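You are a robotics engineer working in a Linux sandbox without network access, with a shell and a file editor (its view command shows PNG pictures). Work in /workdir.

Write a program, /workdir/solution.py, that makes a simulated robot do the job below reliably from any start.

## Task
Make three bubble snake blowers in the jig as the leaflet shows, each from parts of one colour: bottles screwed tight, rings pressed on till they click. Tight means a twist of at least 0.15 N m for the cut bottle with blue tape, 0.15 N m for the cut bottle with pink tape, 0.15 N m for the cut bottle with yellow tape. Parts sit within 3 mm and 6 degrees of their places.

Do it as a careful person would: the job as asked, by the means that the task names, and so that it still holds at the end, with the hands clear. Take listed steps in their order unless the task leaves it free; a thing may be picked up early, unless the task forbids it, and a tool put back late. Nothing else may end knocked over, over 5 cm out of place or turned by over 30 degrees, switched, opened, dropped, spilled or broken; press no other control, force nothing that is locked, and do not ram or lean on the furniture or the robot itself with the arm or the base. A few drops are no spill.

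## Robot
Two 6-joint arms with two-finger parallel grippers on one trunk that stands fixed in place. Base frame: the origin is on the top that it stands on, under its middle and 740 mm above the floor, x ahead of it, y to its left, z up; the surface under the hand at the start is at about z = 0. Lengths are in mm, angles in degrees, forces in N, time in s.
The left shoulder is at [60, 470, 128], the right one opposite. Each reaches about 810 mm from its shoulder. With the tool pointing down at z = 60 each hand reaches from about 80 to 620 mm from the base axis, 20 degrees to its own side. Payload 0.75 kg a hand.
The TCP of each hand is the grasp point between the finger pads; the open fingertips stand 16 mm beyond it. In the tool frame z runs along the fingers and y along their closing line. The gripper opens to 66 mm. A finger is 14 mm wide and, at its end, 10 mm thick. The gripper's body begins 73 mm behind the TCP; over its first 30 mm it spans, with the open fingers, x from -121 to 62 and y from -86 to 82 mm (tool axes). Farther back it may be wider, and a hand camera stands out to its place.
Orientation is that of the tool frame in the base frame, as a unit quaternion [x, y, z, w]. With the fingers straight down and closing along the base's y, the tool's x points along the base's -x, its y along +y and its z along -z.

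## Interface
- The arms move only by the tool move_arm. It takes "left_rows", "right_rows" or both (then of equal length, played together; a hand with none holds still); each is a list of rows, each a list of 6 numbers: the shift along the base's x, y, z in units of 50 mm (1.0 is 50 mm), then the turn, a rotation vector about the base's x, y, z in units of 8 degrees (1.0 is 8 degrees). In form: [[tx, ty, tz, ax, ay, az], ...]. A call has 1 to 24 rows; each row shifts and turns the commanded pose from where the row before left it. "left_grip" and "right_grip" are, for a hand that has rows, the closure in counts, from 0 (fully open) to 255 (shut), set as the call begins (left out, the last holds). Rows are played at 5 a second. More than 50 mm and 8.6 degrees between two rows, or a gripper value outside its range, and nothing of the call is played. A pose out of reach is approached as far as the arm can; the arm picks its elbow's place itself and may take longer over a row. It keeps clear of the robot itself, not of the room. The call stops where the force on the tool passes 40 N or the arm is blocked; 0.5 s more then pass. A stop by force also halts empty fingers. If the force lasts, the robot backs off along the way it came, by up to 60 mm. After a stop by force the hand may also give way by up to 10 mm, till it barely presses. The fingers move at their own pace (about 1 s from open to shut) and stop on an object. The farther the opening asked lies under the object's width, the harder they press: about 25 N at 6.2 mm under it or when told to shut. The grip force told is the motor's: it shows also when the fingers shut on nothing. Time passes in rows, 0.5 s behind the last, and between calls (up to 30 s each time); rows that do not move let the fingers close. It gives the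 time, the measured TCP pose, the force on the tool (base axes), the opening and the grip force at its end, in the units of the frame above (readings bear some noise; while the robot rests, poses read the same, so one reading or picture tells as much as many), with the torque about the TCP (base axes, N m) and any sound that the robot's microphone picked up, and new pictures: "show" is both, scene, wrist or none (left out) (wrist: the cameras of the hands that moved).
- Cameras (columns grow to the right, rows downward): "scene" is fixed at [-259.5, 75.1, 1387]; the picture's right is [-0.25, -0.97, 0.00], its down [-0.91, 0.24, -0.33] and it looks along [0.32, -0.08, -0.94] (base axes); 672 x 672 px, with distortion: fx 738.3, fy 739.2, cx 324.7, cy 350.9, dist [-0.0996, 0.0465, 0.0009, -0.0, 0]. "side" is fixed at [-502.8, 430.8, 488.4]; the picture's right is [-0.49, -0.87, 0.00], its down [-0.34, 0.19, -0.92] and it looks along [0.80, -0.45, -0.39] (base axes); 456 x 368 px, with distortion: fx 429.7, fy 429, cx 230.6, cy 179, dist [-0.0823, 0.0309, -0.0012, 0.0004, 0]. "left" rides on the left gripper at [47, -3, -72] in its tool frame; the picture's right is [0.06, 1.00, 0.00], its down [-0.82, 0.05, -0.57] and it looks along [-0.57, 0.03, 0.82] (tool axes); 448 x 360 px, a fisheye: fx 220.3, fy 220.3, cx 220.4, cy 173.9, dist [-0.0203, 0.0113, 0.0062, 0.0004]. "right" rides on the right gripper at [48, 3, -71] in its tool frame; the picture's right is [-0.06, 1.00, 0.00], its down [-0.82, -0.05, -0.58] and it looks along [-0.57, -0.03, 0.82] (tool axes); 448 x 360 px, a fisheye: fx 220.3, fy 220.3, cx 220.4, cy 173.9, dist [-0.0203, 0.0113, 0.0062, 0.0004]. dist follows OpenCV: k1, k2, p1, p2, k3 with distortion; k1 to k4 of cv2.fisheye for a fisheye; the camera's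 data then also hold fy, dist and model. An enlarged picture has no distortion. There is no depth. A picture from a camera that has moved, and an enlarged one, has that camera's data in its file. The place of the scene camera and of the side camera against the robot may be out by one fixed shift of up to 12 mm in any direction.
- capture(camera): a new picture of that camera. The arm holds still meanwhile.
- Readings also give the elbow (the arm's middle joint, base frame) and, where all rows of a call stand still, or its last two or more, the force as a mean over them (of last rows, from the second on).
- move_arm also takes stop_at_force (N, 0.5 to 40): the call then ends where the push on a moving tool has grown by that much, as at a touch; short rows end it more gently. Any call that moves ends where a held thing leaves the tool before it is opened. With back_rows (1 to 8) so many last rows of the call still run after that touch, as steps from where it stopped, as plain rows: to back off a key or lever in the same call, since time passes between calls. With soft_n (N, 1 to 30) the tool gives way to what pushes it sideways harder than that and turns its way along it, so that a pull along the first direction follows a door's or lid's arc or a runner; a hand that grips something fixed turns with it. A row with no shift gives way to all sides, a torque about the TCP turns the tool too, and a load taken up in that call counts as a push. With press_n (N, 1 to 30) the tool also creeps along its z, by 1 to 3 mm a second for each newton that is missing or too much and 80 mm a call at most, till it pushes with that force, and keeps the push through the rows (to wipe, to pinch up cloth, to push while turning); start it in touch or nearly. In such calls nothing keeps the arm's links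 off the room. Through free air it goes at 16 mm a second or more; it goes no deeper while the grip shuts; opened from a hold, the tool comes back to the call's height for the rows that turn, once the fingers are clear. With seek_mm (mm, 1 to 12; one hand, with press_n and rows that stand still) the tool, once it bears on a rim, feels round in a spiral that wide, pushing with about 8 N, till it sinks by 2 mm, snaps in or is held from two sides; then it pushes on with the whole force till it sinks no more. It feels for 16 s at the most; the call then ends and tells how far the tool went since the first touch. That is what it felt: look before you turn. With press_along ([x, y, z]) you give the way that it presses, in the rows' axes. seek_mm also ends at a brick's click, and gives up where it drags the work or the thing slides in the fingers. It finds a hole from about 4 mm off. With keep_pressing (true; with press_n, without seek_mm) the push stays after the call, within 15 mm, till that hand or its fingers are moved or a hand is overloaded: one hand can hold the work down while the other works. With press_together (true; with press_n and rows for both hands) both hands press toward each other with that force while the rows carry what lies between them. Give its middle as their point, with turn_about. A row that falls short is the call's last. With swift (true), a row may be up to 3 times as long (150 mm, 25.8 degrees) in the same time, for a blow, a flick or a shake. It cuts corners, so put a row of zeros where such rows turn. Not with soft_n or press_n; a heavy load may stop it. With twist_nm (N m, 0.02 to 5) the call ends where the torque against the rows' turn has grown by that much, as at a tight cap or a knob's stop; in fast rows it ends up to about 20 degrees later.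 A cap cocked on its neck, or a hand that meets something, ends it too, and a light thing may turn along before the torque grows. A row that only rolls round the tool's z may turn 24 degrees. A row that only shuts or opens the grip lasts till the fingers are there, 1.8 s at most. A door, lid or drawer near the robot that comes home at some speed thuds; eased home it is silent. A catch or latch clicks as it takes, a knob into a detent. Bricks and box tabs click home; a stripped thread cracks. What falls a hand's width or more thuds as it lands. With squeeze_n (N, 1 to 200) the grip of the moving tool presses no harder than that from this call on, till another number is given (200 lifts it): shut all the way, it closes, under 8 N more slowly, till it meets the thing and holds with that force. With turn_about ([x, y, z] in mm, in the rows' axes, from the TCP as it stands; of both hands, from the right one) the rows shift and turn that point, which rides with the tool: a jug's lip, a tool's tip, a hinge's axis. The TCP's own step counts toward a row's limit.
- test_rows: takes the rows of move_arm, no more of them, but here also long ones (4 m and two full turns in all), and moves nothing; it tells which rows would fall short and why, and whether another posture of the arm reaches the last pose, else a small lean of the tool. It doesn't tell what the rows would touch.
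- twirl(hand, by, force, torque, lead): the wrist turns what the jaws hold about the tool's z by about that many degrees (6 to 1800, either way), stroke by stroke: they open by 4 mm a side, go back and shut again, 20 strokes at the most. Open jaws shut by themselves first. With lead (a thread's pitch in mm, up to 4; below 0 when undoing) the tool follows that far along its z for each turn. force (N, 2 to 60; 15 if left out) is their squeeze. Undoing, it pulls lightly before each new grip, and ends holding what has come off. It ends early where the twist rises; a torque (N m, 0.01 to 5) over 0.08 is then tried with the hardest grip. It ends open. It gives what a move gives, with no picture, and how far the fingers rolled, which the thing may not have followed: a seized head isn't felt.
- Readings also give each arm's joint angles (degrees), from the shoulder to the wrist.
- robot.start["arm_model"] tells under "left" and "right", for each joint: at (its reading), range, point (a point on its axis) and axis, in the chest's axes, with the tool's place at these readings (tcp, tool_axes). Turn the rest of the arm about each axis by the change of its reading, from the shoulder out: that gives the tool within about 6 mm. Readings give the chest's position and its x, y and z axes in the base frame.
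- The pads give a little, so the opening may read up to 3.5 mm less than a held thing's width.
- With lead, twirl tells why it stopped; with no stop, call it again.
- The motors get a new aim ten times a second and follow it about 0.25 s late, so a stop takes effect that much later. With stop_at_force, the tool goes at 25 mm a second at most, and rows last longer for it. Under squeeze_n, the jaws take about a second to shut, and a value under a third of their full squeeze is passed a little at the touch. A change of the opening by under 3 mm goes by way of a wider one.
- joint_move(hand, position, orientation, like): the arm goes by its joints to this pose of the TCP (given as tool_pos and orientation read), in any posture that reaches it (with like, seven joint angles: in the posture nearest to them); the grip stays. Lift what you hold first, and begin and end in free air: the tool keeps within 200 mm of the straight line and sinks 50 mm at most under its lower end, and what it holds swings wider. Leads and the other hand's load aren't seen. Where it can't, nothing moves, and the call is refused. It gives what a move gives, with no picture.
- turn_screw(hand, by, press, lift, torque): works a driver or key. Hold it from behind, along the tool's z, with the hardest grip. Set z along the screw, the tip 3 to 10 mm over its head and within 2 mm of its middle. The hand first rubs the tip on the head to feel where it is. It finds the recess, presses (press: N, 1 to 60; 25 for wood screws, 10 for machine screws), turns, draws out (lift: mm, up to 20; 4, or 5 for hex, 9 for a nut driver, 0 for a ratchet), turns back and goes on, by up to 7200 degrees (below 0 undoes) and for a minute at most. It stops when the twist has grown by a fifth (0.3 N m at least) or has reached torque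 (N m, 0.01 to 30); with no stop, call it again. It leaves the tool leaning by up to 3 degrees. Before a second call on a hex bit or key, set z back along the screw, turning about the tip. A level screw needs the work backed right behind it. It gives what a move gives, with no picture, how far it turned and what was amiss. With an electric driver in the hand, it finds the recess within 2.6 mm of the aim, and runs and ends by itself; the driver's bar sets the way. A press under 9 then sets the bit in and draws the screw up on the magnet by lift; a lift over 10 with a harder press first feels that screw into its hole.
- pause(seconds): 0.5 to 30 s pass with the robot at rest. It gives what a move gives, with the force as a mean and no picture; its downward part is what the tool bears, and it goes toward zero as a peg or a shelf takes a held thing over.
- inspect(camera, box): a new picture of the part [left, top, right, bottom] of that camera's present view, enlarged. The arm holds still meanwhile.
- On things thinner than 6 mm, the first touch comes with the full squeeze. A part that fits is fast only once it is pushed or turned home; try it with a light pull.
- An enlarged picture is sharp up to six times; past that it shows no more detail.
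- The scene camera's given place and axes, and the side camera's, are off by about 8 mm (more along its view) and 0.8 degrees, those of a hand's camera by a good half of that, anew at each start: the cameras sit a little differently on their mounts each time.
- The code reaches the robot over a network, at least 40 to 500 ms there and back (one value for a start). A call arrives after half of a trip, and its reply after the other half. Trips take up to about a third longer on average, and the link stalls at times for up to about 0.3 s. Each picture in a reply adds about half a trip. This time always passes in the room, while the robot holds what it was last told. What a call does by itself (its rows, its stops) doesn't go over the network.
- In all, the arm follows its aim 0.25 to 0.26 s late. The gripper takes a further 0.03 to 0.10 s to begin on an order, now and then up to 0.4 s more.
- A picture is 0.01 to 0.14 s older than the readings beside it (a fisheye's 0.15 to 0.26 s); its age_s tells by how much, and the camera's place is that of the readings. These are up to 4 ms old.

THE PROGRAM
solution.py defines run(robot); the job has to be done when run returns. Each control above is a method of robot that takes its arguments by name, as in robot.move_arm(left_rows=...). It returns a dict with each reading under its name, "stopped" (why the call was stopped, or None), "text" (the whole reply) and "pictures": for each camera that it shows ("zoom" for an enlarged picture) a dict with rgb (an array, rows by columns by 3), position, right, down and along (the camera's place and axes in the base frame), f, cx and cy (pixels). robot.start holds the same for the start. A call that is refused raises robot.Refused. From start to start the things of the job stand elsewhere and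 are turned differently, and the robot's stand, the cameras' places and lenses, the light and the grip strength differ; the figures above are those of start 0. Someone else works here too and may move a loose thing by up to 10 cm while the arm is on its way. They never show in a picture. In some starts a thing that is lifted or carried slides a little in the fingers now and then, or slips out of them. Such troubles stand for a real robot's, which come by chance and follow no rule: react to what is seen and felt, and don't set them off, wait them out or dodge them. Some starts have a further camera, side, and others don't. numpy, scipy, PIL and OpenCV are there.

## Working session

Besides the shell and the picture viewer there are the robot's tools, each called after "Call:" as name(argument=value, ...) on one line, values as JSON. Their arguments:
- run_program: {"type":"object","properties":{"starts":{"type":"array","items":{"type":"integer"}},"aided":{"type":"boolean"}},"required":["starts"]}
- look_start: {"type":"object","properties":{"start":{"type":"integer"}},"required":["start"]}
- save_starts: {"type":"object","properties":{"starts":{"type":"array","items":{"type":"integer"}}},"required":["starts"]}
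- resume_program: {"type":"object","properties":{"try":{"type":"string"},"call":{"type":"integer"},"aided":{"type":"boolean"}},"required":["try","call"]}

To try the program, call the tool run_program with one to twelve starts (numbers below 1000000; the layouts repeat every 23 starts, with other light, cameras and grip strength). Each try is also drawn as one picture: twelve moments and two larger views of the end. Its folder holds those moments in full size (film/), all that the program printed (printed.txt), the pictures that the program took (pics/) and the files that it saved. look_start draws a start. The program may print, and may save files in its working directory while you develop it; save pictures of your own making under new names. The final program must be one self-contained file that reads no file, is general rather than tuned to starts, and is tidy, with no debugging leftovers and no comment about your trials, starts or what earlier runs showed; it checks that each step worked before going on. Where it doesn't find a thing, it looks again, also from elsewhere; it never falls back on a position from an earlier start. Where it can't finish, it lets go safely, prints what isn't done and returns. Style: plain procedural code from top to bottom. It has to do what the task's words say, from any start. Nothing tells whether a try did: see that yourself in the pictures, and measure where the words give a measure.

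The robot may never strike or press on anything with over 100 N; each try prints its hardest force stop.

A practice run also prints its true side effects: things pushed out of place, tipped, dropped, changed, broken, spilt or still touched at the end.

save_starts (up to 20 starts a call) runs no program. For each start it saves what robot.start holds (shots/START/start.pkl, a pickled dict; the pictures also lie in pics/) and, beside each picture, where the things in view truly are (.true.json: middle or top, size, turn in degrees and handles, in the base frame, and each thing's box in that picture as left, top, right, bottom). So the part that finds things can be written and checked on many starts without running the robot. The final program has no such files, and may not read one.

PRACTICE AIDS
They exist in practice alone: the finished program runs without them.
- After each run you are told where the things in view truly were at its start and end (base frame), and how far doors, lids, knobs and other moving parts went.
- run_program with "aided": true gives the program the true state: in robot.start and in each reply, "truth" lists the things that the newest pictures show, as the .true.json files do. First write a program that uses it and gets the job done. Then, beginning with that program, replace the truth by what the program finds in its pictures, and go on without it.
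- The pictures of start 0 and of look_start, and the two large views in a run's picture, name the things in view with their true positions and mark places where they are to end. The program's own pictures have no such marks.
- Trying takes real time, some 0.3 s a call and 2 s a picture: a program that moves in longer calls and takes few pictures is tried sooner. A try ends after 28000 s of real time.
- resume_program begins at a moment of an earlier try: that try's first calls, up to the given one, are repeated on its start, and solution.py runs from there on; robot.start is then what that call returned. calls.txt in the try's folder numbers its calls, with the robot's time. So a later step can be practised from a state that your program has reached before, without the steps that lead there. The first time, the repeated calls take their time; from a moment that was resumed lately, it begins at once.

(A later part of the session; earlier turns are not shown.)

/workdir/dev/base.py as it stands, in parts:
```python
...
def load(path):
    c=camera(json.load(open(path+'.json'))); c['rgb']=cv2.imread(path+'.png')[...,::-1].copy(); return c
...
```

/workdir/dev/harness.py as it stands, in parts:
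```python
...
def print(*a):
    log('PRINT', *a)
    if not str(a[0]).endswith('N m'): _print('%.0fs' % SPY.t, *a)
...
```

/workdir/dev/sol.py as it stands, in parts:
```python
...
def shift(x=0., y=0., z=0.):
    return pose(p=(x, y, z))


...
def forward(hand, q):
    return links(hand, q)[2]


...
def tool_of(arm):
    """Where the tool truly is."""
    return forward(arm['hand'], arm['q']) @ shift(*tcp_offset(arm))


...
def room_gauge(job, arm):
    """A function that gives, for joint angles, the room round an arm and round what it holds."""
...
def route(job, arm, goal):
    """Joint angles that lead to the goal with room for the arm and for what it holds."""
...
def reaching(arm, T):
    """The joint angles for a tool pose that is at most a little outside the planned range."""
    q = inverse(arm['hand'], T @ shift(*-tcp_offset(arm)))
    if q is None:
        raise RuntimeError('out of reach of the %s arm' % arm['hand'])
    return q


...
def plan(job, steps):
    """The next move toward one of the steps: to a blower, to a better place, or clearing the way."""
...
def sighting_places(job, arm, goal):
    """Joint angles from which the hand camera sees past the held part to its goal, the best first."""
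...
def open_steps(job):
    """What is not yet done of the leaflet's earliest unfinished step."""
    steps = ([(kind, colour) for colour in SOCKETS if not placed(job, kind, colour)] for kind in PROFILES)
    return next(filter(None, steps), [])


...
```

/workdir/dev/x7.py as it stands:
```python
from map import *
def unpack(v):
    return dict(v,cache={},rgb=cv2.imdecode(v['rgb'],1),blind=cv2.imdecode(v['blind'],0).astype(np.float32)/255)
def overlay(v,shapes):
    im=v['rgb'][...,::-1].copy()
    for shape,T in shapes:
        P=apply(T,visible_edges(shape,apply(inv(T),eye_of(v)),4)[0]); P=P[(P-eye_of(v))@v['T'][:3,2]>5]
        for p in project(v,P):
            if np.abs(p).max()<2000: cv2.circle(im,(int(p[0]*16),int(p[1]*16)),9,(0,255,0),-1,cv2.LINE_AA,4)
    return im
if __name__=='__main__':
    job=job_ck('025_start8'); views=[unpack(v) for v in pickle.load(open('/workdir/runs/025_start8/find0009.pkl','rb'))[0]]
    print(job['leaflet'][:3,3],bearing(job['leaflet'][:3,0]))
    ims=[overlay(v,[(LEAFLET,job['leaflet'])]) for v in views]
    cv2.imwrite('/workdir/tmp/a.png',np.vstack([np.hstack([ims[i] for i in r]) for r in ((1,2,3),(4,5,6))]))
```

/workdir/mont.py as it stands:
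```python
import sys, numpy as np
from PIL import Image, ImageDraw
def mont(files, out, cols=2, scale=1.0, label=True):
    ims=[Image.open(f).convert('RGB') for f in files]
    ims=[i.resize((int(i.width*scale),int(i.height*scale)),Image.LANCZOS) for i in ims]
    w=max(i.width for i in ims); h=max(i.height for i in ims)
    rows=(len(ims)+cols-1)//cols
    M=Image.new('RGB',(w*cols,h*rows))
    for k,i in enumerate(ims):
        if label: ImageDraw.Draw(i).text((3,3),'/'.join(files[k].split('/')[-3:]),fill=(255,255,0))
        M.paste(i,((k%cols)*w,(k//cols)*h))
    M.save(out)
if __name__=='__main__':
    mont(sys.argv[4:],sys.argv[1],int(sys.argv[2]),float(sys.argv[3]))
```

View /workdir/tmp/m.png

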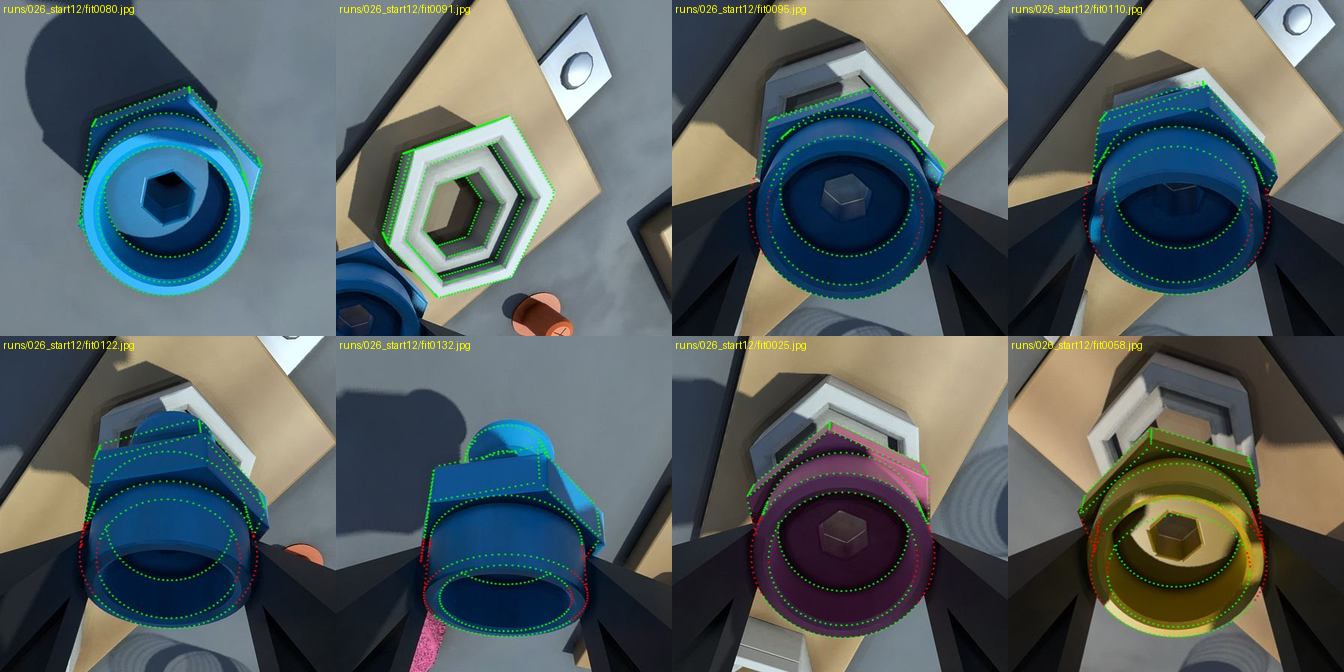

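```bash
cd /workdir && F='inspect\|zoom<\|#.*settle<\|measure_in_hand<\|travel<\|settle True'; sed -n '336,421p;540,586p' runs/026_start12/log.txt | grep -v "$F" | cut -c1-215; echo; sed -n '1021,1047p' runs/026_start12/log.txt | grep -v "inspect\|zoom<" | cut -c1-215 | tail -8
```

```text
    PLAN ('valve', 'orange') at [380.2 109.2  -0.3] lean [0. 0.] yaw -7.1 cost 2.0 left tilt 0 socket blue -> [300.3 106.7  42.4] lean [0.1 0. ] yaw -10.1 cpu 353
#242 434s set_fingers<pick  left_rows=1 squeeze_n=200 left_grip=128  | [309.1  96.2 107.6] F[ 3 -4 -1] Tq[0.14, 0.06, -0.03] w32.7 g0  
    fit0245 pick valve-orange ok n1 sup 0.60 match 0.95 moved [ 1.1 -0.8 -2. ] [-0.8 -0.8  0. ] -> [381.2 108.5  -2.3] lean [-0.8  0.8] yaw -7.0 TRUE [385 109  13] tilt 0 err [-3.9 -0.3 -2.8]
#250 445s set_fingers<take_hold  left_rows=1 squeeze_n=12 left_grip=255  | [389.2 103.5  30.7] F[-4  4  1] Tq[0.03, -0.11, -0.02] w13.9 g10  
#251 447s lift<pick  left_rows=6  | [390.4 102.7  70.4] F[ 1  0 -4] Tq[-0.07, -0.15, -0.03] w13.9 g10  
    fit0254 sight_seat mouthpiece-blue ok n1 sup 0.60 match 0.89 moved [ 0.  -1.3 -0.7] [ 0.1  0.3 -0.1] -> [300.3 105.5  11.7] lean [ 0.4 -0.1] yaw -30.2 TRUE [304 105  35] tilt 0 err [-3.6  0.4 -1.4]
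    fit0258 measure_in_hand valve-orange ok n1 sup 0.68 match 0.88 moved [0.1 1.2 1.5] [-0.1  1.1 -0.1] -> [302.4 106.2  86.2] lean [0.8 0.5] yaw -9.9 TRUE [306 106 101] tilt 1 err [-3.4  0.3 -2.4]
#261 459s lower<push_home  left_rows=4  | [306.3  98.   85.7] F[ 2 -1 10] Tq[0.26, 0.15, 0.01] w14.1 g11  
    lower to 8.0 got 11.5 off [ 0.4 -0.5]
#262 461s lower<push_home  left_rows=4  | [308.   96.6  83. ] F[ 2 -2 13] Tq[0.21, 0.23, 0.01] w14.1 g10  
    lower to 1.0 got 8.7 off [ 2.4 -2.2]
#263 463s lower<push_home  left_rows=5  | [308.2  95.4  78.4] F[ 4 -4 12] Tq[0.19, 0.16, -0.01] w14.1 g11  
    lower to -3.0 got 4.1 off [ 2.6 -3.3]
    fit0266 measure_in_hand valve-orange ok n7 sup 0.39 match 0.73 moved [-4.8  5.5  5.5] [12.8 10.3 -0.6] -> [298.4 107.5  51.2] lean [  9.6 -11.6] yaw -9.6 TRUE [305 104  62] tilt 27 err [-4.5  1.   1.3]
#267 468s lift<install  left_rows=4  | [309.5  94.8 106.5] F[ 1 -2 -4] Tq[-0.15, -0.13, 0.0] w14.0 g11  
    fit0270 sight_seat mouthpiece-blue ok n1 sup 0.55 match 0.90 moved [ 0.3 -0.7 -1.7] [ 0.8  0.1 -0. ] -> [300.6 106.   10.8] lean [ 0.2 -0.8] yaw -30.1 TRUE [305 105  35] tilt 0 err [-4.3  0.7 -2.4]
    fit0274 measure_in_hand valve-orange ok n1 sup 0.64 match 0.86 moved [-0.4  0.2 -2.2] [ 9.8  8.2 -1.3] -> [299.6 107.6  75.9] lean [ 8.  -9.8] yaw -10.8 TRUE [305 106  90] tilt 12 err [-3.6 -0.5 -2. ]
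#280 484s lower<push_home  left_rows=4  | [298.2 103.   81.7] F[ 0 -1  5] Tq[0.1, 0.13, 0.11] w14.0 g10  
    lower to 8.0 got 7.4 off [-1.1  1.1]
#281 485s lower<push_home  left_rows=3  | [299.  102.4  77.2] F[ 2 -2  5] Tq[0.07, 0.12, 0.05] w14.0 g11  
    lower to 1.0 got 2.9 off [0.1 0.6]
    fit0284 measure_in_hand valve-orange ok n7 sup 0.52 match 0.58 moved [ 4.6 -5.2 -1.2] [-9.3 -8.1  0.3] -> [305.3 101.4  42.4] lean [-8.   9.4] yaw -9.0 TRUE [304 107  58] tilt 1 err [-0.4 -3.6 -3.4]
#285 491s lift<install  left_rows=5  | [299.7 104.3 112.6] F[ 2 -1 -4] Tq[-0.19, -0.02, -0.01] w13.9 g11  
    fit0288 sight_seat mouthpiece-blue ok n1 sup 0.57 match 0.91 moved [ 0.3 -1.  -1.7] [ 0.7 -0.1 -0.2] -> [300.5 105.7  10.7] lean [ 0.  -0.7] yaw -30.3 TRUE [305 105  35] tilt 0 err [-4.4  0.4 -2.4]
    fit0292 measure_in_hand valve-orange ok n1 sup 0.62 match 0.85 moved [-3.8  4.5  2.6] [7.7 7.1 0.5] -> [296.5 111.8  79.4] lean [ 7.5 -8.1] yaw -9.0 TRUE [301 110  94] tilt 11 err [-2.9 -0.  -2.4]
#298 507s lower<push_home  left_rows=4  | [299.7 102.7  81.7] F[ 0 -1  4] Tq[0.14, 0.11, 0.05] w13.8 g10  
    lower to 8.0 got 7.7 off [-0.2  1.4]
#299 508s lower<push_home  left_rows=3  | [299.8 101.9  76.6] F[ 0 -1  5] Tq[0.08, 0.1, 0.07] w13.8 g10  
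    lower to 1.0 got 2.6 off [0.3 0.6]
    fit0302 measure_in_hand valve-orange ok n7 sup 0.51 match 0.59 moved [ 5.  -5.4 -1.8] [-8.1 -8.  -0.8] -> [306.  100.9  41.3] lean [-7.7  8. ] yaw -10.2 TRUE [304 107  57] tilt 0 err [ 0.3 -4.4 -3.4]
#303 514s lift<install  left_rows=5  | [300.6 102.3 114. ] F[ 1 -2 -5] Tq[-0.14, -0.14, -0.03] w13.8 g11  
PRINT the orange valve does not go home
    PLAN ('valve', 'orange') at [  4.1 298.4  -1.6] lean [0. 0.] yaw 4.6 cost 2.7 left tilt 15 socket pink -> [300.2   1.7  42.4] lean [0.1 0. ] yaw 129.9 cpu 379
#391 646s set_fingers<pick  left_rows=1 squeeze_n=200 left_grip=128  | [271.5 482.7 256.8] F[2 0 0] Tq[0.01, -0.17, 0.01] w33.1 g0  
    fit0394 pick valve-orange ok n1 sup 0.63 match 0.92 moved [5.3 0.5 2.1] [ 0.1 -0.3 -0. ] -> [  9.4 298.9   0.5] lean [-0.3 -0.1] yaw 4.6 TRUE [ 13 299  13] tilt 0 err [-3.6 -0.1  0. ]
#399 660s set_fingers<take_hold  left_rows=1 squeeze_n=12 left_grip=255  | [  8.8 287.   30.7] F[1 3 2] Tq[0.23, 0.02, 0.0] w14.1 g10  
#400 662s lift<pick  left_rows=6  | [  9.4 285.7  69.2] F[-1  0 -5] Tq[-0.18, 0.01, -0.02] w14.1 g11  
    fit0404 sight_seat mouthpiece-pink ok n5 sup 0.46 match 0.63 moved [ 0.3 -1.4 -1. ] [ 0.5 -0.7 -0.5] -> [300.4   0.3  11.4] lean [-0.6 -0.5] yaw -30.5 TRUE [305   0  35] tilt 0 err [-4.8  0.2 -1.7]
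    fit0408 measure_in_hand valve-orange ok n1 sup 0.57 match 0.85 moved [-0.2  0.4 -0.4] [ 0.7 -3.4  0.1] -> [297.2   0.4  70.4] lean [-2.4 -2. ] yaw 130.0 TRUE [301   0  83] tilt 1 err [-4.3 -0.1 -0.1]
#413 685s lower<push_home  left_rows=4  | [311.2  -0.2  78.1] F[ 1 -2  3] Tq[0.13, 0.16, 0.01] w14.0 g10  
    lower to 8.0 got 7.0 off [0.1 1.4]
#414 686s lower<push_home  left_rows=3  | [309.8  -0.6  73.2] F[-5  8  5] Tq[-0.1, 0.06, 0.02] w14.1 g10  
    lower to 1.0 got 2.1 off [-1.3  1. ]
    fit0417 measure_in_hand valve-orange ok n6 sup 0.81 match 0.68 moved [  0.8   0.2 -10. ] [-0.9  4.8 -0. ] -> [300.    1.4  33.5] lean [5.  0.7] yaw 129.9 TRUE [304   2  56] tilt 0 err [ -2.9  -0.4 -10. ]
#418 692s let_go<install  left_rows=1  | [309.9  -0.9  73.2] F[ 0 -2  6] Tq[-0.08, 0.06, 0.0] w14.0 g10  
#419 693s set_fingers<let_go  left_rows=1 squeeze_n=200 left_grip=151  | [309.7  -2.   72.8] F[  7 -11   9] Tq[0.17, 0.08, -0.04] w25.9 g0  
#420 695s lift<let_go  left_rows=6  | [311.7  -2.1 112.7] F[ 2 -2 -4] Tq[-0.1, -0.12, 0.05] w27.0 g0  
    fit0422 stays_at valve-orange NONE n5 sup 0.13 match 0.55 moved [-1.4  2.9 -2.8] [0.2 1.4 0.1] -> [299.    3.3  38.7] lean [ 1.6 -0.2] yaw 130.0 TRUE [305   2  56] tilt 0 err [-5.6  1.2 -4.9]
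    STAYS False orange valve
PRINT the orange valve does not sit right
CHECKPOINT call 422

#732 1360s travel<sight_seat  right_rows=24  | [314.2 -24.9 219.9] F[ -5 -12  -5] Tq[0.07, -0.14, 0.0] w52.2 g11  
#733 1362s travel<sight_seat  right_rows=6  | [331.5   6.2 192. ] F[-4 -6 -1] Tq[0.16, -0.03, 0.04] w52.2 g12  
    fit0735 sight_seat bottle-pink ok n5 sup 0.21 match 0.05 moved [-0.2  1.   2.2] [-0.3 -0.   0.3] -> [300.    2.8  46.4] lean [0.1 0.3] yaw 137.5 TRUE [305   0 103] tilt 0 err [-4.9  3.1  1.4]
#736 1367s travel<bring_over  right_rows=6  | [308.8  10.5 182.7] F[ 9 17  4] Tq[-0.17, 0.03, -0.02] w52.2 g12  
#737 1368s measure_in_hand<bring_over  right_rows=1  | [308.8  10.4 182.9] F[ 9 17  5] Tq[-0.17, 0.02, -0.01] w52.2 g12  
    fit0739 measure_in_hand hood-pink ok n1 sup 0.46 match 0.95 moved [ 0.6 -0.4  0.3] [ 1.1 -3.5 -0.1] -> [300.4   3.8 162.8] lean [-3.   0.3] yaw -42.8 TRUE [306   0 176] tilt 2 err [-6.1  3.8 -2.2]
PRINT out of reach of the right arm
#740 1371s lift<put_away  right_rows=2  | [308.3  11.6 195.3] F[ -5 -10  -3] Tq[0.08, -0.09, -0.01] w52.2 g12  
```

```bash
cd /workdir && F='inspect\|zoom<\|#.*settle<\|measure_in_hand<\|settle True'; n=$(grep -n "PRINT stopped" runs/026_start14/log.txt | head -1 | cut -d: -f1); sed -n "$((n-16)),$((n+135))p" runs/026_start14/log.txt | grep -v "$F" | grep -v "tour<\|travel<sight\|travel<bring" | cut -c1-260
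```

```text
#106 195s set_fingers<take_hold  left_rows=1 squeeze_n=20 left_grip=255  | [155.8 303.4  44.8] F[-2  0  0] Tq[-0.1, -0.12, -0.02] w33.8 g18  
#107 197s lift<pick  left_rows=7  | [156.2 302.5  91. ] F[ 0  0 -5] Tq[-0.21, -0.11, 0.05] w33.8 g17  
    fit0111 sight_seat socket ok n5 sup 0.27 match 0.00 moved [ 2.4 -3.7 -0.7] [-0.6  0.  -0. ] -> [ 297.9 -107.8   -0.9] lean [0.  0.7] yaw 90.0 
    fit0115 measure_in_hand mouthpiece-yellow ok n1 sup 0.63 match 0.96 moved [ 1.3 -0.4  0.7] [-0.6 -0.2  3.6] -> [346.8 -88.7  49.4] lean [-0.2 -0.9] yaw 93.6 TRUE [353 -84  72] tilt 2 err [-6.3 -5.  -0.7]
PRINT stopped in row 5 (left hand): the held thing left the tool; the commanded pose is now the measured one
#119 218s let_go<free_hands  left_rows=1  | [ 238.1 -142.2   94.8] F[-3 14 -4] Tq[-0.24, -0.13, 0.0] w0.2 g2  
#120 219s set_fingers<let_go  left_rows=1 squeeze_n=200 left_grip=72  | [ 238.4 -143.4   94. ] F[-2  7 -2] Tq[-0.25, -0.11, 0.03] w47.4 g0  
#121 221s lift<let_go  left_rows=3  | [ 238.1 -143.7  110.7] F[-4 14 -1] Tq[-0.21, -0.04, -0.02] w47.4 g0  
#122 226s travel<send_home  left_rows=24  | [334.9 443.  279.5] F[ 6 -2  4] Tq[-0.05, -0.11, -0.02] w47.4 g0  
#123 227s travel<send_home  left_rows=3  | [280.8 481.6 268. ] F[4 0 2] Tq[-0.07, -0.26, -0.03] w47.4 g0  
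    FOUND of 13: yellow hood [ 198. -292.   11.] l0 m1.67; blue hood [ 112. -173.   11.] l0 m1.65; orange valve [227. 493.  13.] l0 m1.62; orange valve [278. 293.  13.] l0 m1.61; pink hood [ 494. -231.   10.] l0 m1.60; orange valve [239. 237.  13.] l0 m1.46; y
CHECKPOINT call 132
    PLAN ('mouthpiece', 'yellow') at [ 293.  -101.5   19.9] lean [0. 0.] yaw 11.7 cost 2.7 right tilt 0 socket yellow -> [ 295.5 -104.1   12.4] lean [-0.   0.1] yaw 30.0 cpu 250
#133 298s set_fingers<pick  right_rows=1 squeeze_n=200 right_grip=49  | [ 280.4 -484.4  251.1] F[ 2  0 -1] Tq[0.03, -0.17, 0.06] w52.9 g0  
#134 302s travel<pick  right_rows=16  | [299.7 -95.4 117.1] F[-5 -6 -1] Tq[-0.21, 0.14, 0.01] w52.9 g0  
    fit0136 pick mouthpiece-yellow ok n5 sup 0.16 match 0.88 moved [ 0.4 -1.5 -0.7] [ 0.2  0.3 -1.6] -> [ 293.4 -103.    19.2] lean [ 0.3 -0.2] yaw 10.0 TRUE [ 307 -105   57] tilt 151 err [-13.5   1.9 -15.9]
#140 309s set_fingers<take_hold  right_rows=1 squeeze_n=20 right_grip=255  | [302.8 -96.9  71. ] F[0 0 3] Tq[-0.13, 0.0, 0.03] w37.2 g18  
#141 311s lift<pick  right_rows=7  | [303.3 -95.8 115.5] F[ 1  0 -5] Tq[0.19, -0.12, 0.0] w37.1 g18  
    fit0144 sight_seat socket ok n5 sup 0.26 match 0.00 moved [-0.5  1.7 -0.6] [-0.1  0.1  0.1] -> [ 295.  -102.4   -0.8] lean [0.1 0.2] yaw 30.1 
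    fit0148 measure_in_hand mouthpiece-yellow ok n7 sup 0.13 match 0.87 moved [-0.8 -0.3 -1.4] [-4.4  1.2  1.1] -> [ 294.  -104.7   56.2] lean [1.3 5.1] yaw 31.3 TRUE [ 308 -104   96] tilt 152 err [-13.5   1.3 -18. ]
    settle False miss [ 0.4  0.4 -0.1] [-0.2  0.1 -0.4]
#158 330s lower<push_home  right_rows=5  | [303.7 -96.8  77.5] F[1 2 3] Tq[-0.24, 0.11, 0.03] w37.1 g18  
    lower to 11.0 got 10.2 off [0.9 2.3]
#159 332s lower<push_home  right_rows=4  | [304.4 -96.5  72.5] F[ 0  0 14] Tq[-0.08, 0.15, 0.05] w37.1 g18  
    lower to 1.0 got 5.2 off [1.8 2.9]
#160 333s lower<push_home  right_rows=3  | [304.7 -96.8  72.1] F[-2 -3 19] Tq[-0.24, 0.23, -0.02] w37.1 g18  
    lower to -3.0 got 4.8 off [2.3 2.7]
#161 334s lower<push_home  right_rows=5  | [304.7 -96.3  71.6] F[-4 -5 24] Tq[-0.35, 0.39, -0.06] w37.2 g19  
    lower to -7.0 got 4.2 off [2.6 3.5]
#162 336s lift<install  right_rows=6  | [307.2 -93.4 113.8] F[ 0  0 -6] Tq[0.2, -0.09, 0.02] w37.2 g18  
    fit0165 sight_seat socket ok n5 sup 0.24 match 0.00 moved [-0.4  1.7 -0.5] [ 0.2 -0.1  0.1] -> [ 295.1 -102.4   -0.6] lean [-0.1 -0.1] yaw 30.1 
    fit0169 measure_in_hand mouthpiece-yellow ok n7 sup 0.12 match 0.87 moved [-1.1 -2.7  0.6] [-4.8  1.6  0. ] -> [ 295.4 -106.7   60.5] lean [1.8 5. ] yaw 29.8 TRUE [ 309 -107  100] tilt 154 err [-12.9   2.2 -17.7]
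    settle False miss [-0.4  0.2  0.5] [ 0.4 -0.   0.3]
#179 355s lower<push_home  right_rows=5  | [ 301.4 -101.8   76.4] F[0 2 3] Tq[-0.2, 0.19, -0.01] w37.2 g18  
    lower to 11.0 got 9.6 off [-1.2 -1.5]
#180 356s lower<push_home  right_rows=3  | [301.7 -99.3  71.4] F[ 1  0 10] Tq[-0.23, 0.27, 0.03] w37.2 g18  
    lower to 1.0 got 4.7 off [-0.8  1.2]
#181 357s lower<push_home  right_rows=3  | [302.  -99.1  71.2] F[-1 -1 18] Tq[-0.33, 0.34, 0.06] w37.2 g18  
    lower to -3.0 got 4.4 off [-0.4  1.6]
#182 358s lower<push_home  right_rows=4  | [302.3 -99.1  71.1] F[-2 -4 22] Tq[-0.31, 0.45, 0.0] w37.2 g18  
    lower to -7.0 got 4.3 off [0.3 2.1]
#183 360s lift<install  right_rows=6  | [302.5 -99.5 111.2] F[ 0  1 -5] Tq[0.16, -0.06, -0.02] w37.2 g18  
    fit0186 sight_seat socket ok n5 sup 0.26 match 0.00 moved [-0.6  1.6 -1. ] [-0.1 -0.   0.1] -> [ 294.9 -102.5   -1.2] lean [-0.1  0.2] yaw 30.1 
    fit0190 measure_in_hand mouthpiece-yellow ok n7 sup 0.17 match 0.86 moved [ 0.2 -1.   0.7] [-1.6 -1.   1.5] -> [ 295.4 -104.7   57. ] lean [-0.9  1.7] yaw 31.2 TRUE [ 307 -107   97] tilt 157 err [-12.    3.  -18.1]
#194 375s lower<push_home  right_rows=5  | [ 302.8 -102.3   75.8] F[1 1 4] Tq[-0.2, 0.09, 0.08] w37.2 g18  
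    lower to 11.0 got 10.1 off [ 0.  -0.9]
#195 376s lower<push_home  right_rows=4  | [302.8 -99.9  71.4] F[1 2 9] Tq[-0.25, 0.17, -0.01] w37.2 g18  
    lower to 1.0 got 5.7 off [0.6 2.1]
#196 377s lower<push_home  right_rows=3  | [303.  -99.7  71.1] F[-1 -1 16] Tq[-0.29, 0.2, -0.03] w37.2 g18  
    lower to -3.0 got 5.4 off [0.8 2.6]
#197 379s lift<install  right_rows=6  | [303.8 -99.6 111.8] F[ 1  1 -6] Tq[0.21, -0.1, -0.05] w37.2 g18  
PRINT the yellow mouthpiece does not go home
    fit0201 measure_in_hand mouthpiece-yellow ok n7 sup 0.17 match 0.87 moved [ 0.4 -0.3 -0.5] [-0.2 -0.1  0.5] -> [121.9 -78.1  46.9] lean [-0.1  0.3] yaw 40.5 TRUE [134 -81  86] tilt 156 err [-12.2   3.1 -17.2]
#205 391s lower<set_down  right_rows=3  | [124.  -70.7  57.6] F[0 0 3] Tq[-0.24, -0.01, 0.03] w37.2 g18  
    lower to 3.0 got 2.7 off [-0.7  0.7]
#206 392s lower<set_down  right_rows=2  | [124.7 -68.9  53.2] F[0 1 3] Tq[-0.24, 0.01, -0.01] w37.2 g18  
    lower to -3.0 got -1.7 off [0.  2.6]
#207 393s let_go<set_down  right_rows=1  | [124.2 -67.6  53. ] F[0 3 3] Tq[-0.24, -0.01, 0.03] w37.2 g18  
#208 394s set_fingers<let_go  right_rows=1 squeeze_n=200 right_grip=65  | [124.6 -67.6  52.8] F[1 1 2] Tq[-0.23, 0.08, -0.03] w49.0 g0  
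#209 396s lift<let_go  right_rows=7  | [124.7 -65.6  99.4] F[ 0  2 -5] Tq[0.23, -0.03, -0.04] w49.0 g0  
    fit0211 set_down mouthpiece-yellow ok n5 sup 0.24 match 0.91 moved [-3.8 -1.8 -9.3] [ 3.6 -2.2  8.4] -> [116.2 -74.2  -9.3] lean [-1.9 -3.7] yaw 48.4 TRUE [125 -77  22] tilt 180 err [-9.5  1.3 -9.5]
CHECKPOINT call 211
    PLAN ('mouthpiece', 'yellow') at [116.2 -74.2  -9.3] lean [0. 0.] yaw 48.4 cost 2.7 right tilt 0 socket yellow -> [ 295.5 -104.1   12.4] lean [-0.   0.1] yaw 30.0 cpu 270
#212 401s set_fingers<pick  right_rows=1 squeeze_n=200 right_grip=49  | [125.6 -65.2 101. ] F[ 0  2 -4] Tq[-0.01, 0.08, 0.0] w53.1 g0  
#213 402s travel<pick  right_rows=3  | [123.4 -63.2  93.2] F[-1 -7 -2] Tq[0.2, 0.08, -0.01] w53.1 g0  
    fit0215 pick mouthpiece-yellow ok n5 sup 0.30 match 0.89 moved [-1.2 -0.3 -3.1] [ 0.2 -0.3  1.4] -> [115.  -74.6 -12.4] lean [-0.3 -0.2] yaw 49.8 TRUE [125 -77  22] tilt 180 err [-10.1   2.4 -12.5]
```

```bash
cd /workdir && n=$(grep -n "PRINT stopped" runs/026_start14/log.txt | head -1 | cut -d: -f1); sed -n "$((n-27)),$((n+1))p" runs/026_start14/log.txt | grep -v inspect | cut -c1-250; grep -n calibrated runs/026_start*/log.txt
```

```text
#97 186s travel<pick  left_rows=1  | [158.2 304.  107.5] F[ 3 -5 -1] Tq[-0.1, -0.24, 0.02] w53.4 g0  
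#98 187s zoom<find_closely  left_rows=1  | [158.  304.3 107.3] F[ 4 -5  0] Tq[-0.12, -0.23, 0.0] w53.4 g0  
    fit0099 pick mouthpiece-yellow ok n1 sup 0.59 match 0.94 moved [-2.1  0.8 -3.9] [-0.1 -0.1 -0.6] -> [144.4 310.3  -5.1] lean [-0.1  0.1] yaw -15.7 TRUE [157 310  22] tilt 0 err [-12.7   0.3  -5.2]
#100 189s settle<pick  left_rows=3  | [155.1 305.8  90.5] F[2 0 4] Tq[0.12, 0.22, 0.0] w53.4 g0  
#101 190s settle<pick  left_rows=1  | [154.8 306.   84.5] F[1 0 4] Tq[0.16, 0.13, -0.06] w53.4 g0  
    settle True miss [-0.5  1.1  1.1] [ 0.   0.3 -0.2]
#102 191s settle<pick  left_rows=4  | [154.2 306.   56.5] F[ 0 -1  3] Tq[0.25, 0.11, -0.09] w53.4 g0  
#103 192s settle<pick  left_rows=2  | [152.9 306.1  47.7] F[2 0 4] Tq[0.21, 0.13, -0.1] w53.4 g0  
#104 193s settle<pick  left_rows=1  | [153.1 306.5  44.7] F[-3  4  1] Tq[0.2, 0.12, -0.1] w53.4 g0  
#105 194s settle<pick  left_rows=1  | [155.4 303.7  44.4] F[ 0  0 -1] Tq[0.1, 0.19, -0.01] w53.4 g0  
    settle True miss [ 0.3 -0.9 -2.5] [-0.1 -0.1  0.2]
#106 195s set_fingers<take_hold  left_rows=1 squeeze_n=20 left_grip=255  | [155.8 303.4  44.8] F[-2  0  0] Tq[-0.1, -0.12, -0.02] w33.8 g18  
#107 197s lift<pick  left_rows=7  | [156.2 302.5  91. ] F[ 0  0 -5] Tq[-0.21, -0.11, 0.05] w33.8 g17  
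#108 203s travel<sight_seat  left_rows=24  | [330.4   6.8 131.5] F[-6 11 -3] Tq[-0.22, -0.05, -0.01] w33.8 g17  
#109 206s travel<sight_seat  left_rows=12  | [349.4 -96.4  82.6] F[ 4 -5  1] Tq[0.18, 0.13, 0.0] w33.8 g17  
#110 207s zoom<sight_seat  left_rows=1  | [349.5 -96.5  82. ] F[ 4 -6  1] Tq[0.2, 0.1, -0.03] w33.8 g17  
    fit0111 sight_seat socket ok n5 sup 0.27 match 0.00 moved [ 2.4 -3.7 -0.7] [-0.6  0.  -0. ] -> [ 297.9 -107.8   -0.9] lean [0.  0.7] yaw 90.0 
#112 209s travel<bring_over  left_rows=5  | [350.  -97.   98.5] F[-1  0 -1] Tq[0.09, 0.15, -0.05] w33.8 g17  
#113 210s measure_in_hand<bring_over  left_rows=1  | [350.6 -97.9  98.8] F[ 1 -1  0] Tq[0.2, 0.2, -0.04] w33.8 g17  
#114 211s zoom<find_closely  left_rows=1  | [350.6 -97.9  98.8] F[ 1  0 -1] Tq[0.18, 0.16, -0.05] w33.8 g18  
    fit0115 measure_in_hand mouthpiece-yellow ok n1 sup 0.63 match 0.96 moved [ 1.3 -0.4  0.7] [-0.6 -0.2  3.6] -> [346.8 -88.7  49.4] lean [-0.2 -0.9] yaw 93.6 TRUE [353 -84  72] tilt 2 err [-6.3 -5.  -0.7]
#116 214s settle<bring_over  left_rows=8  | [ 334.  -102.8   82.9] F[ 14 -16   3] Tq[0.24, 0.02, 0.0] w33.8 g17  
#117 215s settle<bring_over  left_rows=6  | [ 332.7 -105.2   83.1] F[ 19 -12   1] Tq[0.42, -0.28, -0.03] w33.9 g17  
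#118 217s settle<bring_over  left_rows=5  | [ 238.5 -142.7   92.8] F[-2 11 -2] Tq[-0.23, 0.01, 0.01] w12.7 g0 STOP stopped in row 5 (left hand): the held thing left the tool; the commanded pose is now the measured one 
PRINT stopped in row 5 (left hand): the held thing left the tool; the commanded pose is now the measured one
#119 218s let_go<free_hands  left_rows=1  | [ 238.1 -142.2   94.8] F[-3 14 -4] Tq[-0.24, -0.13, 0.0] w0.2 g2  
runs/026_start12/log.txt:10:    calibrated [17, 13] [array([-0.7,  0.2,  0.1,  2. ,  1.1, -2.9]), array([-1.2, -0.4,  0.3,  4. ,  1.5, -0.4])]
runs/026_start14/log.txt:10:    calibrated [20, 13] [array([-0.6, -0.8,  1.1,  2. ,  2. ,  1.6]), array([-0.4, -0.1,  0.4,  1.6,  2.1, -4. ])]
runs/026_start16/log.txt:10:    calibrated [14, 19] [array([ 0.4,  0.2,  0. , -1.9, -0.2,  1.4]), array([ 1. ,  0. ,  0.1, -2.7, -0.3, -0.3])]
runs/026_start17/log.txt:10:    calibrated [21, 20] [array([ 0.4,  0.4, -0.5, -1.6, -1.3, -0.3]), array([ 1. ,  0.3, -0.5, -3.5, -1.1,  0.5])]
runs/026_start18/log.txt:10:    calibrated [16, 24] [array([-0.1,  0.4,  0.2, -2.8,  1.5,  0.1]), array([-0.2, -0.6,  0.4,  2.6, -0.8,  0.6])]
runs/026_start22/log.txt:10:    calibrated [18, 16] [array([ 0.1, -0.1, -0.1,  0.6, -0.9, -3.7]), array([ 0.3,  0.1,  0. , -1.8,  0.4,  0.8])]
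```

```bash
cd /workdir && cat dev/data.py | head -80; grep PLAN runs/026_start14/log.txt | head -3 | cut -c1-220; ls runs/026_start14 | head -20; sed -n '108,119p' runs/026_start14/calls.txt | cut -c1-400
```

```text
from x7 import *
import glob,os
PREP=[1,3,4,6,7,9,11,13,15,19,20,21]
def views_of(name):
    if isinstance(name,int): return pickle.load(open(f'/workdir/tmp/prep{name}.pkl','rb'))[2]
    f=sorted(glob.glob(f'/workdir/runs/{name}/find*.pkl'))[0]
    return [unpack(v) for v in pickle.load(open(f,'rb'))[0]]
def layout_of(name): return name if isinstance(name,int) else int(name.split('start')[1])%23
SETS=PREP+[f'025_start{s}' for s in (0,2,3,5,8,10)]
def fits(pattern,kind=None,who=None):
    for f in sorted(glob.glob(f'/workdir/runs/{pattern}/fit*.pkl')):
        d=pickle.load(open(f,'rb'))
        if (kind is None or (d['part'] and d['part'][0]==kind)) and (who is None or d['who'] in who):
            d['view']=unpack(d['view']); d['name']=f.split('/')[-2][4:]+'/'+f[-8:-4]; yield d
def true_of(d,T=None):
    part=d['part']; mid=apply(d['T'] if T is None else T,[0,0,height_of(part[0])/2])
    c=[t for t in d['truth'] if part[0] in t['name'] and (part[1]=='orange' or part[1] in t['name'])]
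    t=min(c,key=lambda t:norm(mid-t['centre'])); return mid-t['centre'],t['tilt']
    PLAN ('mouthpiece', 'pink') at [440.6  99.8   0. ] lean [0. 0.] yaw -5.7 cost 2.7 left tilt 0 socket pink -> [295.6   0.9  12.3] lean [-0.   0.1] yaw -30.0 cpu 118
    PLAN ('mouthpiece', 'blue') at [396.3 486.5  -0.5] lean [0. 0.] yaw -17.5 cost 2.7 left tilt 0 socket blue -> [295.6 105.9  12.2] lean [-0.   0.1] yaw -90.0 cpu 125
    PLAN ('mouthpiece', 'yellow') at [146.5 309.5  -1.1] lean [0. 0.] yaw -15.1 cost 4.9 left tilt 15 socket yellow -> [ 295.5 -104.1   12.4] lean [-0.   0.1] yaw 90.0 cpu 136
calls.txt
ck_132.pkl
ck_211.pkl
ck_228.pkl
ck_243.pkl
ck_258.pkl
ck_45.pkl
ck_9.pkl
ck_94.pkl
film
film.png
find0009.pkl
find0132.pkl
find0228.pkl
find0243.pkl
find0258.pkl
fit0013.jpg
fit0013.pkl
fit0022.jpg
fit0022.pkl
108 203.1 s move_arm
109 206.1 s move_arm
110 206.9 s move_arm
111 207.0 s inspect
112 209.1 s move_arm
113 209.9 s move_arm
114 210.7 s move_arm
115 210.8 s inspect
116 213.5 s move_arm
117 215.3 s move_arm
118 217.2 s move_arm
119 218.0 s move_arm
```

```bash
cd /workdir && cat dev/t4.py | head -30; grep -n "def job_ck\|def job_of\|def draw" -A12 dev/*.py | cut -c1-200 | head -60; ls runs/026_start14/film; ls runs/026_start14/pics | sed -n '30,50p'
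```

```text
from data import *
def job_for(n):
    if not isinstance(n,int): job=job_ck(n)
    else: job=job_of(n)
    if os.path.exists(f'/workdir/tmp/leaf{n}.pkl'): job['leaflet']=pickle.load(open(f'/workdir/tmp/leaf{n}.pkl','rb')); job['furniture']=furniture_skin(job)
    for t in truth(layout_of(n)):
        if t['part'][0]!='peg' and t['part'] in missing(job) and t['part'][0]!='valve':
            job['things'].append(dict(part=t['part'],socket=None,T=shift(*t['centre'][:2],t['foot_top_z'][0]))); print('added',t['part'],t['tilt'])
    return job
if __name__=='__main__':
  for n in sys.argv[1:]:
    n=int(n) if n.isdigit() else n
    job=job_for(n); out=[]; t0=time.time()
    for k in range(30):
        steps=open_steps(job,SOCKETS)
        if not steps: break
        m=plan(job,steps)
        if np.isinf(m['cost']): out.append('FAIL %s'%[(t['part'],t['T'][:3,3],round(lean(t['T']))) for t in job['things'] if t['part'][0]==steps[0][0] and not t['socket']]); break
        t=m['thing']; tool=t['T']@m['grasp']
        out.append('%s%s%s:%.0f%s'%(t['part'][0][0],t['part'][1][0],m['arm']['hand'][0].upper(),m['cost'],('(l%.0f)'%lean(t['T']) if lean(t['T'])>10 else '') if m['socket'] else '(rest l%.0f>%.0f t%.0f/%.0f)'%(lean(t['T']),lean(m['goal']),180-lean(tool),180-lean(m['goal']@m['grasp']))))
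        t.update(T=m['goal'],socket=m['socket'])
    print(n,'%.0fs'%(time.time()-t0),' '.join(out),flush=True)
dev/map.py:3:def draw(job,name,extra=None):
dev/map.py-4-    im=np.full((760,1300,3),255,np.uint8); px=lambda p:(int(650-p[1]),int(700-p[0]))
dev/map.py-5-    for p in job['furniture']: cv2.circle(im,px(p),1,(int(200-min(p[2],200)),)*3,-1)
dev/map.py-6-    for t in job['things']:
dev/map.py-7-        for p in apply(t['T'],SKINS[t['part'][0]][:,:3]): cv2.circle(im,px(p),1,COL[t['part'][1]],-1)
dev/map.py-8-        cv2.putText(im,t['part'][0][0],px(centre_of(t)),0,.5,(0,0,0),1)
dev/map.py-9-    for p in extra if extra is not None else []: cv2.circle(im,px(p),2,(0,160,0),-1)
dev/map.py-10-    cv2.imwrite(name,im)
dev/map.py:11:def job_of(s):
dev/map.py-12-    log,arms,views=pickle.load(open(f'/workdir/tmp/prep{s}.pkl','rb'))
dev/map.py-13-    J,B,L=pickle.load(open(f'/workdir/tmp/furn{s}.pkl','rb'))
dev/map.py-14-    things=[dict(t,socket=None,T=tidied(t['T'])) for t in pickle.load(open(f'/workdir/tmp/found{s}.pkl','rb'))]
dev/map.py-15-    job={'arms':arms,'things':things,'jig':J,'peg board':B,'leaflet':L}; job['furniture']=furniture_skin(job)
dev/map.py-16-    for h,a in arms.items(): a.update(q=home_of(h),held=None,width=66)
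dev/map.py-17-    return job
dev/map.py-18-if __name__=='__main__':
dev/map.py-19-    for s in sys.argv[1:]: draw(job_of(int(s)),f'/workdir/tmp/m{s}.png')
dev/map.py:20:def job_ck(run):
dev/map.py-21-    import glob
dev/map.py-22-    f=min(glob.glob(f'/workdir/runs/{run}/ck_*.pkl'),key=lambda f:int(f.split('_')[-1][:-4]))
dev/map.py-23-    job=pickle.load(open(f,'rb'))[0]
dev/map.py-24-    for h,a in job['arms'].items(): a.update(q=home_of(h),held=None,width=66)
dev/map.py-25-    return job
--
dev/vis.py:148:def draw(c,infos,box=None,k=1):
dev/vis.py-149-    im=c['rgb']; x0=y0=0
dev/vis.py-150-    if box is not None: x0,y0,x1,y1=box; im=im[y0:y1,x0:x1]
dev/vis.py-151-    im=cv2.resize(im,None,fx=k,fy=k,interpolation=cv2.INTER_CUBIC)
dev/vis.py-152-    for i in infos:
dev/vis.py-153-        if not i.get('n'): continue
dev/vis.py-154-        for p,w in zip((i['uv']-[x0,y0]+.5)*k-.5,i['w']):
dev/vis.py-155-            cv2.circle(im,(int(p[0]*4),int(p[1]*4)),3,(0,255,0) if w>.25 else (255,0,0),-1,cv2.LINE_AA,2)
dev/vis.py-156-    return im
00_0s.png
01_26s.png
02_76s.png
03_93s.png
04_114s.png
05_145s.png
06_175s.png
07_221s.png
08_298s.png
09_350s.png
10_434s.png
11_510s.png
010_left.png
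010_right.json
010_right.png
011_left.json
011_left.png
011_right.json
011_right.png
020_zoom.json
020_zoom.png
031_zoom.json
031_zoom.png
035_zoom.json
035_zoom.png
052_zoom.json
052_zoom.png
057_zoom.json
057_zoom.png
062_zoom.json
062_zoom.png
077_zoom.json
077_zoom.png
```

```bash
cd /workdir/dev && cat > t5.py <<'EOF'
from data import *
from map import draw
job=pickle.load(open('/workdir/runs/026_start14/ck_94.pkl','rb'))[0]
m=plan(job,open_steps(job)); arm=m['arm']; t=m['thing']
tool=t['T']@m['grasp']; arm.update(held=t,grip=inv(m['grasp']),q=reaching(arm,shift(z=48)@tool),width=33.8); t['T']=tool_of(arm)@arm['grip']
arm['lens']['blind']=arm['lens']['blind'].astype(np.float32)
print('goal q',reaching(arm,m['goal']@m['grasp']),(m['goal']@m['grasp'])[:3,3])
q=next(sighting_places(job,arm,m['goal'])); print(q,forward('left',q-arm['offsets'])[:3,3])
room=room_gauge(job,arm)
for p in route(job,arm,q): print(p,forward('left',p-arm['offsets'])[:3,3],round(room(p)))
print([(t['part'],t['T'][:3,3]) for t in job['things'] if t['part'][0]=='bottle'])
EOF
OMP_NUM_THREADS=1 python3 t5.py; cd ..; python3 mont.py tmp/m.png 2 1 runs/026_start14/film/07_221s.png runs/026_start14/fit0111.jpg  runs/026_start14/fit0115.jpg runs/026_start14/fit0136.jpg
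```

```text
goal q [67.5 50.7 41.9  0.7 72.4 -2.6] [ 295.6 -104.3   64.4]
[62.6 56.7 22.6  1.9 85.8 -7.3] [ 348.3 -100.3  105. ]
[  49.1  -20.5  136.3   12.3   73.  -127.7] [166.5 291.7 105.8] 30
[  49.5  -18.3  133.    12.    73.4 -124.3] [176.4 279.2 111.8] 30
[  49.9  -16.1  129.8   11.7   73.7 -120.8] [186.1 266.5 117.5] 30
[  50.3  -13.9  126.5   11.4   74.1 -117.4] [195.6 253.7 122.8] 30
[  50.7  -11.7  123.3   11.1   74.5 -113.9] [205.  240.8 127.7] 30
[  51.1   -9.5  120.    10.8   74.8 -110.5] [214.  227.9 132.3] 30
[  51.4   -7.3  116.8   10.5   75.2 -107.1] [222.9 214.9 136.4] 30
[  51.8   -5.1  113.5   10.2   75.5 -103.6] [231.5 201.9 140.2] 30
[  52.2   -2.9  110.3    9.9   75.9 -100.2] [239.9 188.9 143.5] 30
[ 52.6  -0.6 107.    9.6  76.3 -96.7] [248.  175.9 146.5] 30
[ 53.    1.6 103.8   9.3  76.6 -93.3] [255.9 162.9 149.1] 27
[ 53.4   3.8 100.5   9.1  77.  -89.9] [263.4 150.  151.3] 27
[ 53.8   6.   97.3   8.8  77.4 -86.4] [270.7 137.1 153.1] 30
[ 54.1   8.2  94.    8.5  77.7 -83. ] [277.7 124.4 154.5] 30
[ 54.5  10.4  90.8   8.2  78.1 -79.5] [284.4 111.7 155.6] 30
[ 54.9  12.6  87.5   7.9  78.5 -76.1] [290.8  99.1 156.3] 30
[ 55.3  14.8  84.3   7.6  78.8 -72.7] [296.8  86.7 156.6] 30
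[ 55.7  17.   81.1   7.3  79.2 -69.2] [302.6  74.4 156.6] 30
[ 56.1  19.2  77.8   7.   79.6 -65.8] [308.   62.3 156.2] 30
[ 56.4  21.4  74.6   6.7  79.9 -62.3] [313.1  50.4 155.5] 30
[ 56.8  23.6  71.3   6.4  80.3 -58.9] [317.8  38.7 154.5] 30
[ 57.2  25.8  68.1   6.1  80.7 -55.5] [322.2  27.2 153.1] 30
[ 57.6  28.   64.8   5.8  81.  -52. ] [326.3  16.  151.4] 30
[ 58.   30.2  61.6   5.5  81.4 -48.6] [330.    5.  149.4] 30
[ 58.4  32.4  58.3   5.2  81.7 -45.1] [333.4  -5.7 147. ] 30
[ 58.8  34.7  55.1   4.9  82.1 -41.7] [336.5 -16.1 144.4] 30
[ 59.1  36.9  51.8   4.6  82.5 -38.3] [339.2 -26.2 141.6] 30
[ 59.5  39.1  48.6   4.3  82.8 -34.8] [341.5 -35.9 138.4] 30
[ 59.9  41.3  45.3   4.   83.2 -31.4] [343.5 -45.3 135. ] 30
[ 60.3  43.5  42.1   3.7  83.6 -27.9] [345.2 -54.4 131.3] 30
[ 60.7  45.7  38.8   3.4  83.9 -24.5] [346.6 -63.  127.5] 30
[ 61.1  47.9  35.6   3.1  84.3 -21.1] [347.6 -71.3 123.3] 30
[ 61.4  50.1  32.3   2.8  84.7 -17.6] [348.2 -79.2 119. ] 28
[ 61.8  52.3  29.1   2.5  85.  -14.2] [348.6 -86.6 114.5] 22
[ 62.2  54.5  25.8   2.2  85.4 -10.7] [348.6 -93.7 109.8] 17
[62.6 56.7 22.6  1.9 85.8 -7.3] [ 348.3 -100.3  105. ] 12
[(('bottle', 'pink'), array([192., 129.,  -2.])), (('bottle', 'blue'), array([200.2, -17.8,  -2.1])), (('bottle', 'yellow'), array([401.9, 261.9,  12.5]))]
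```

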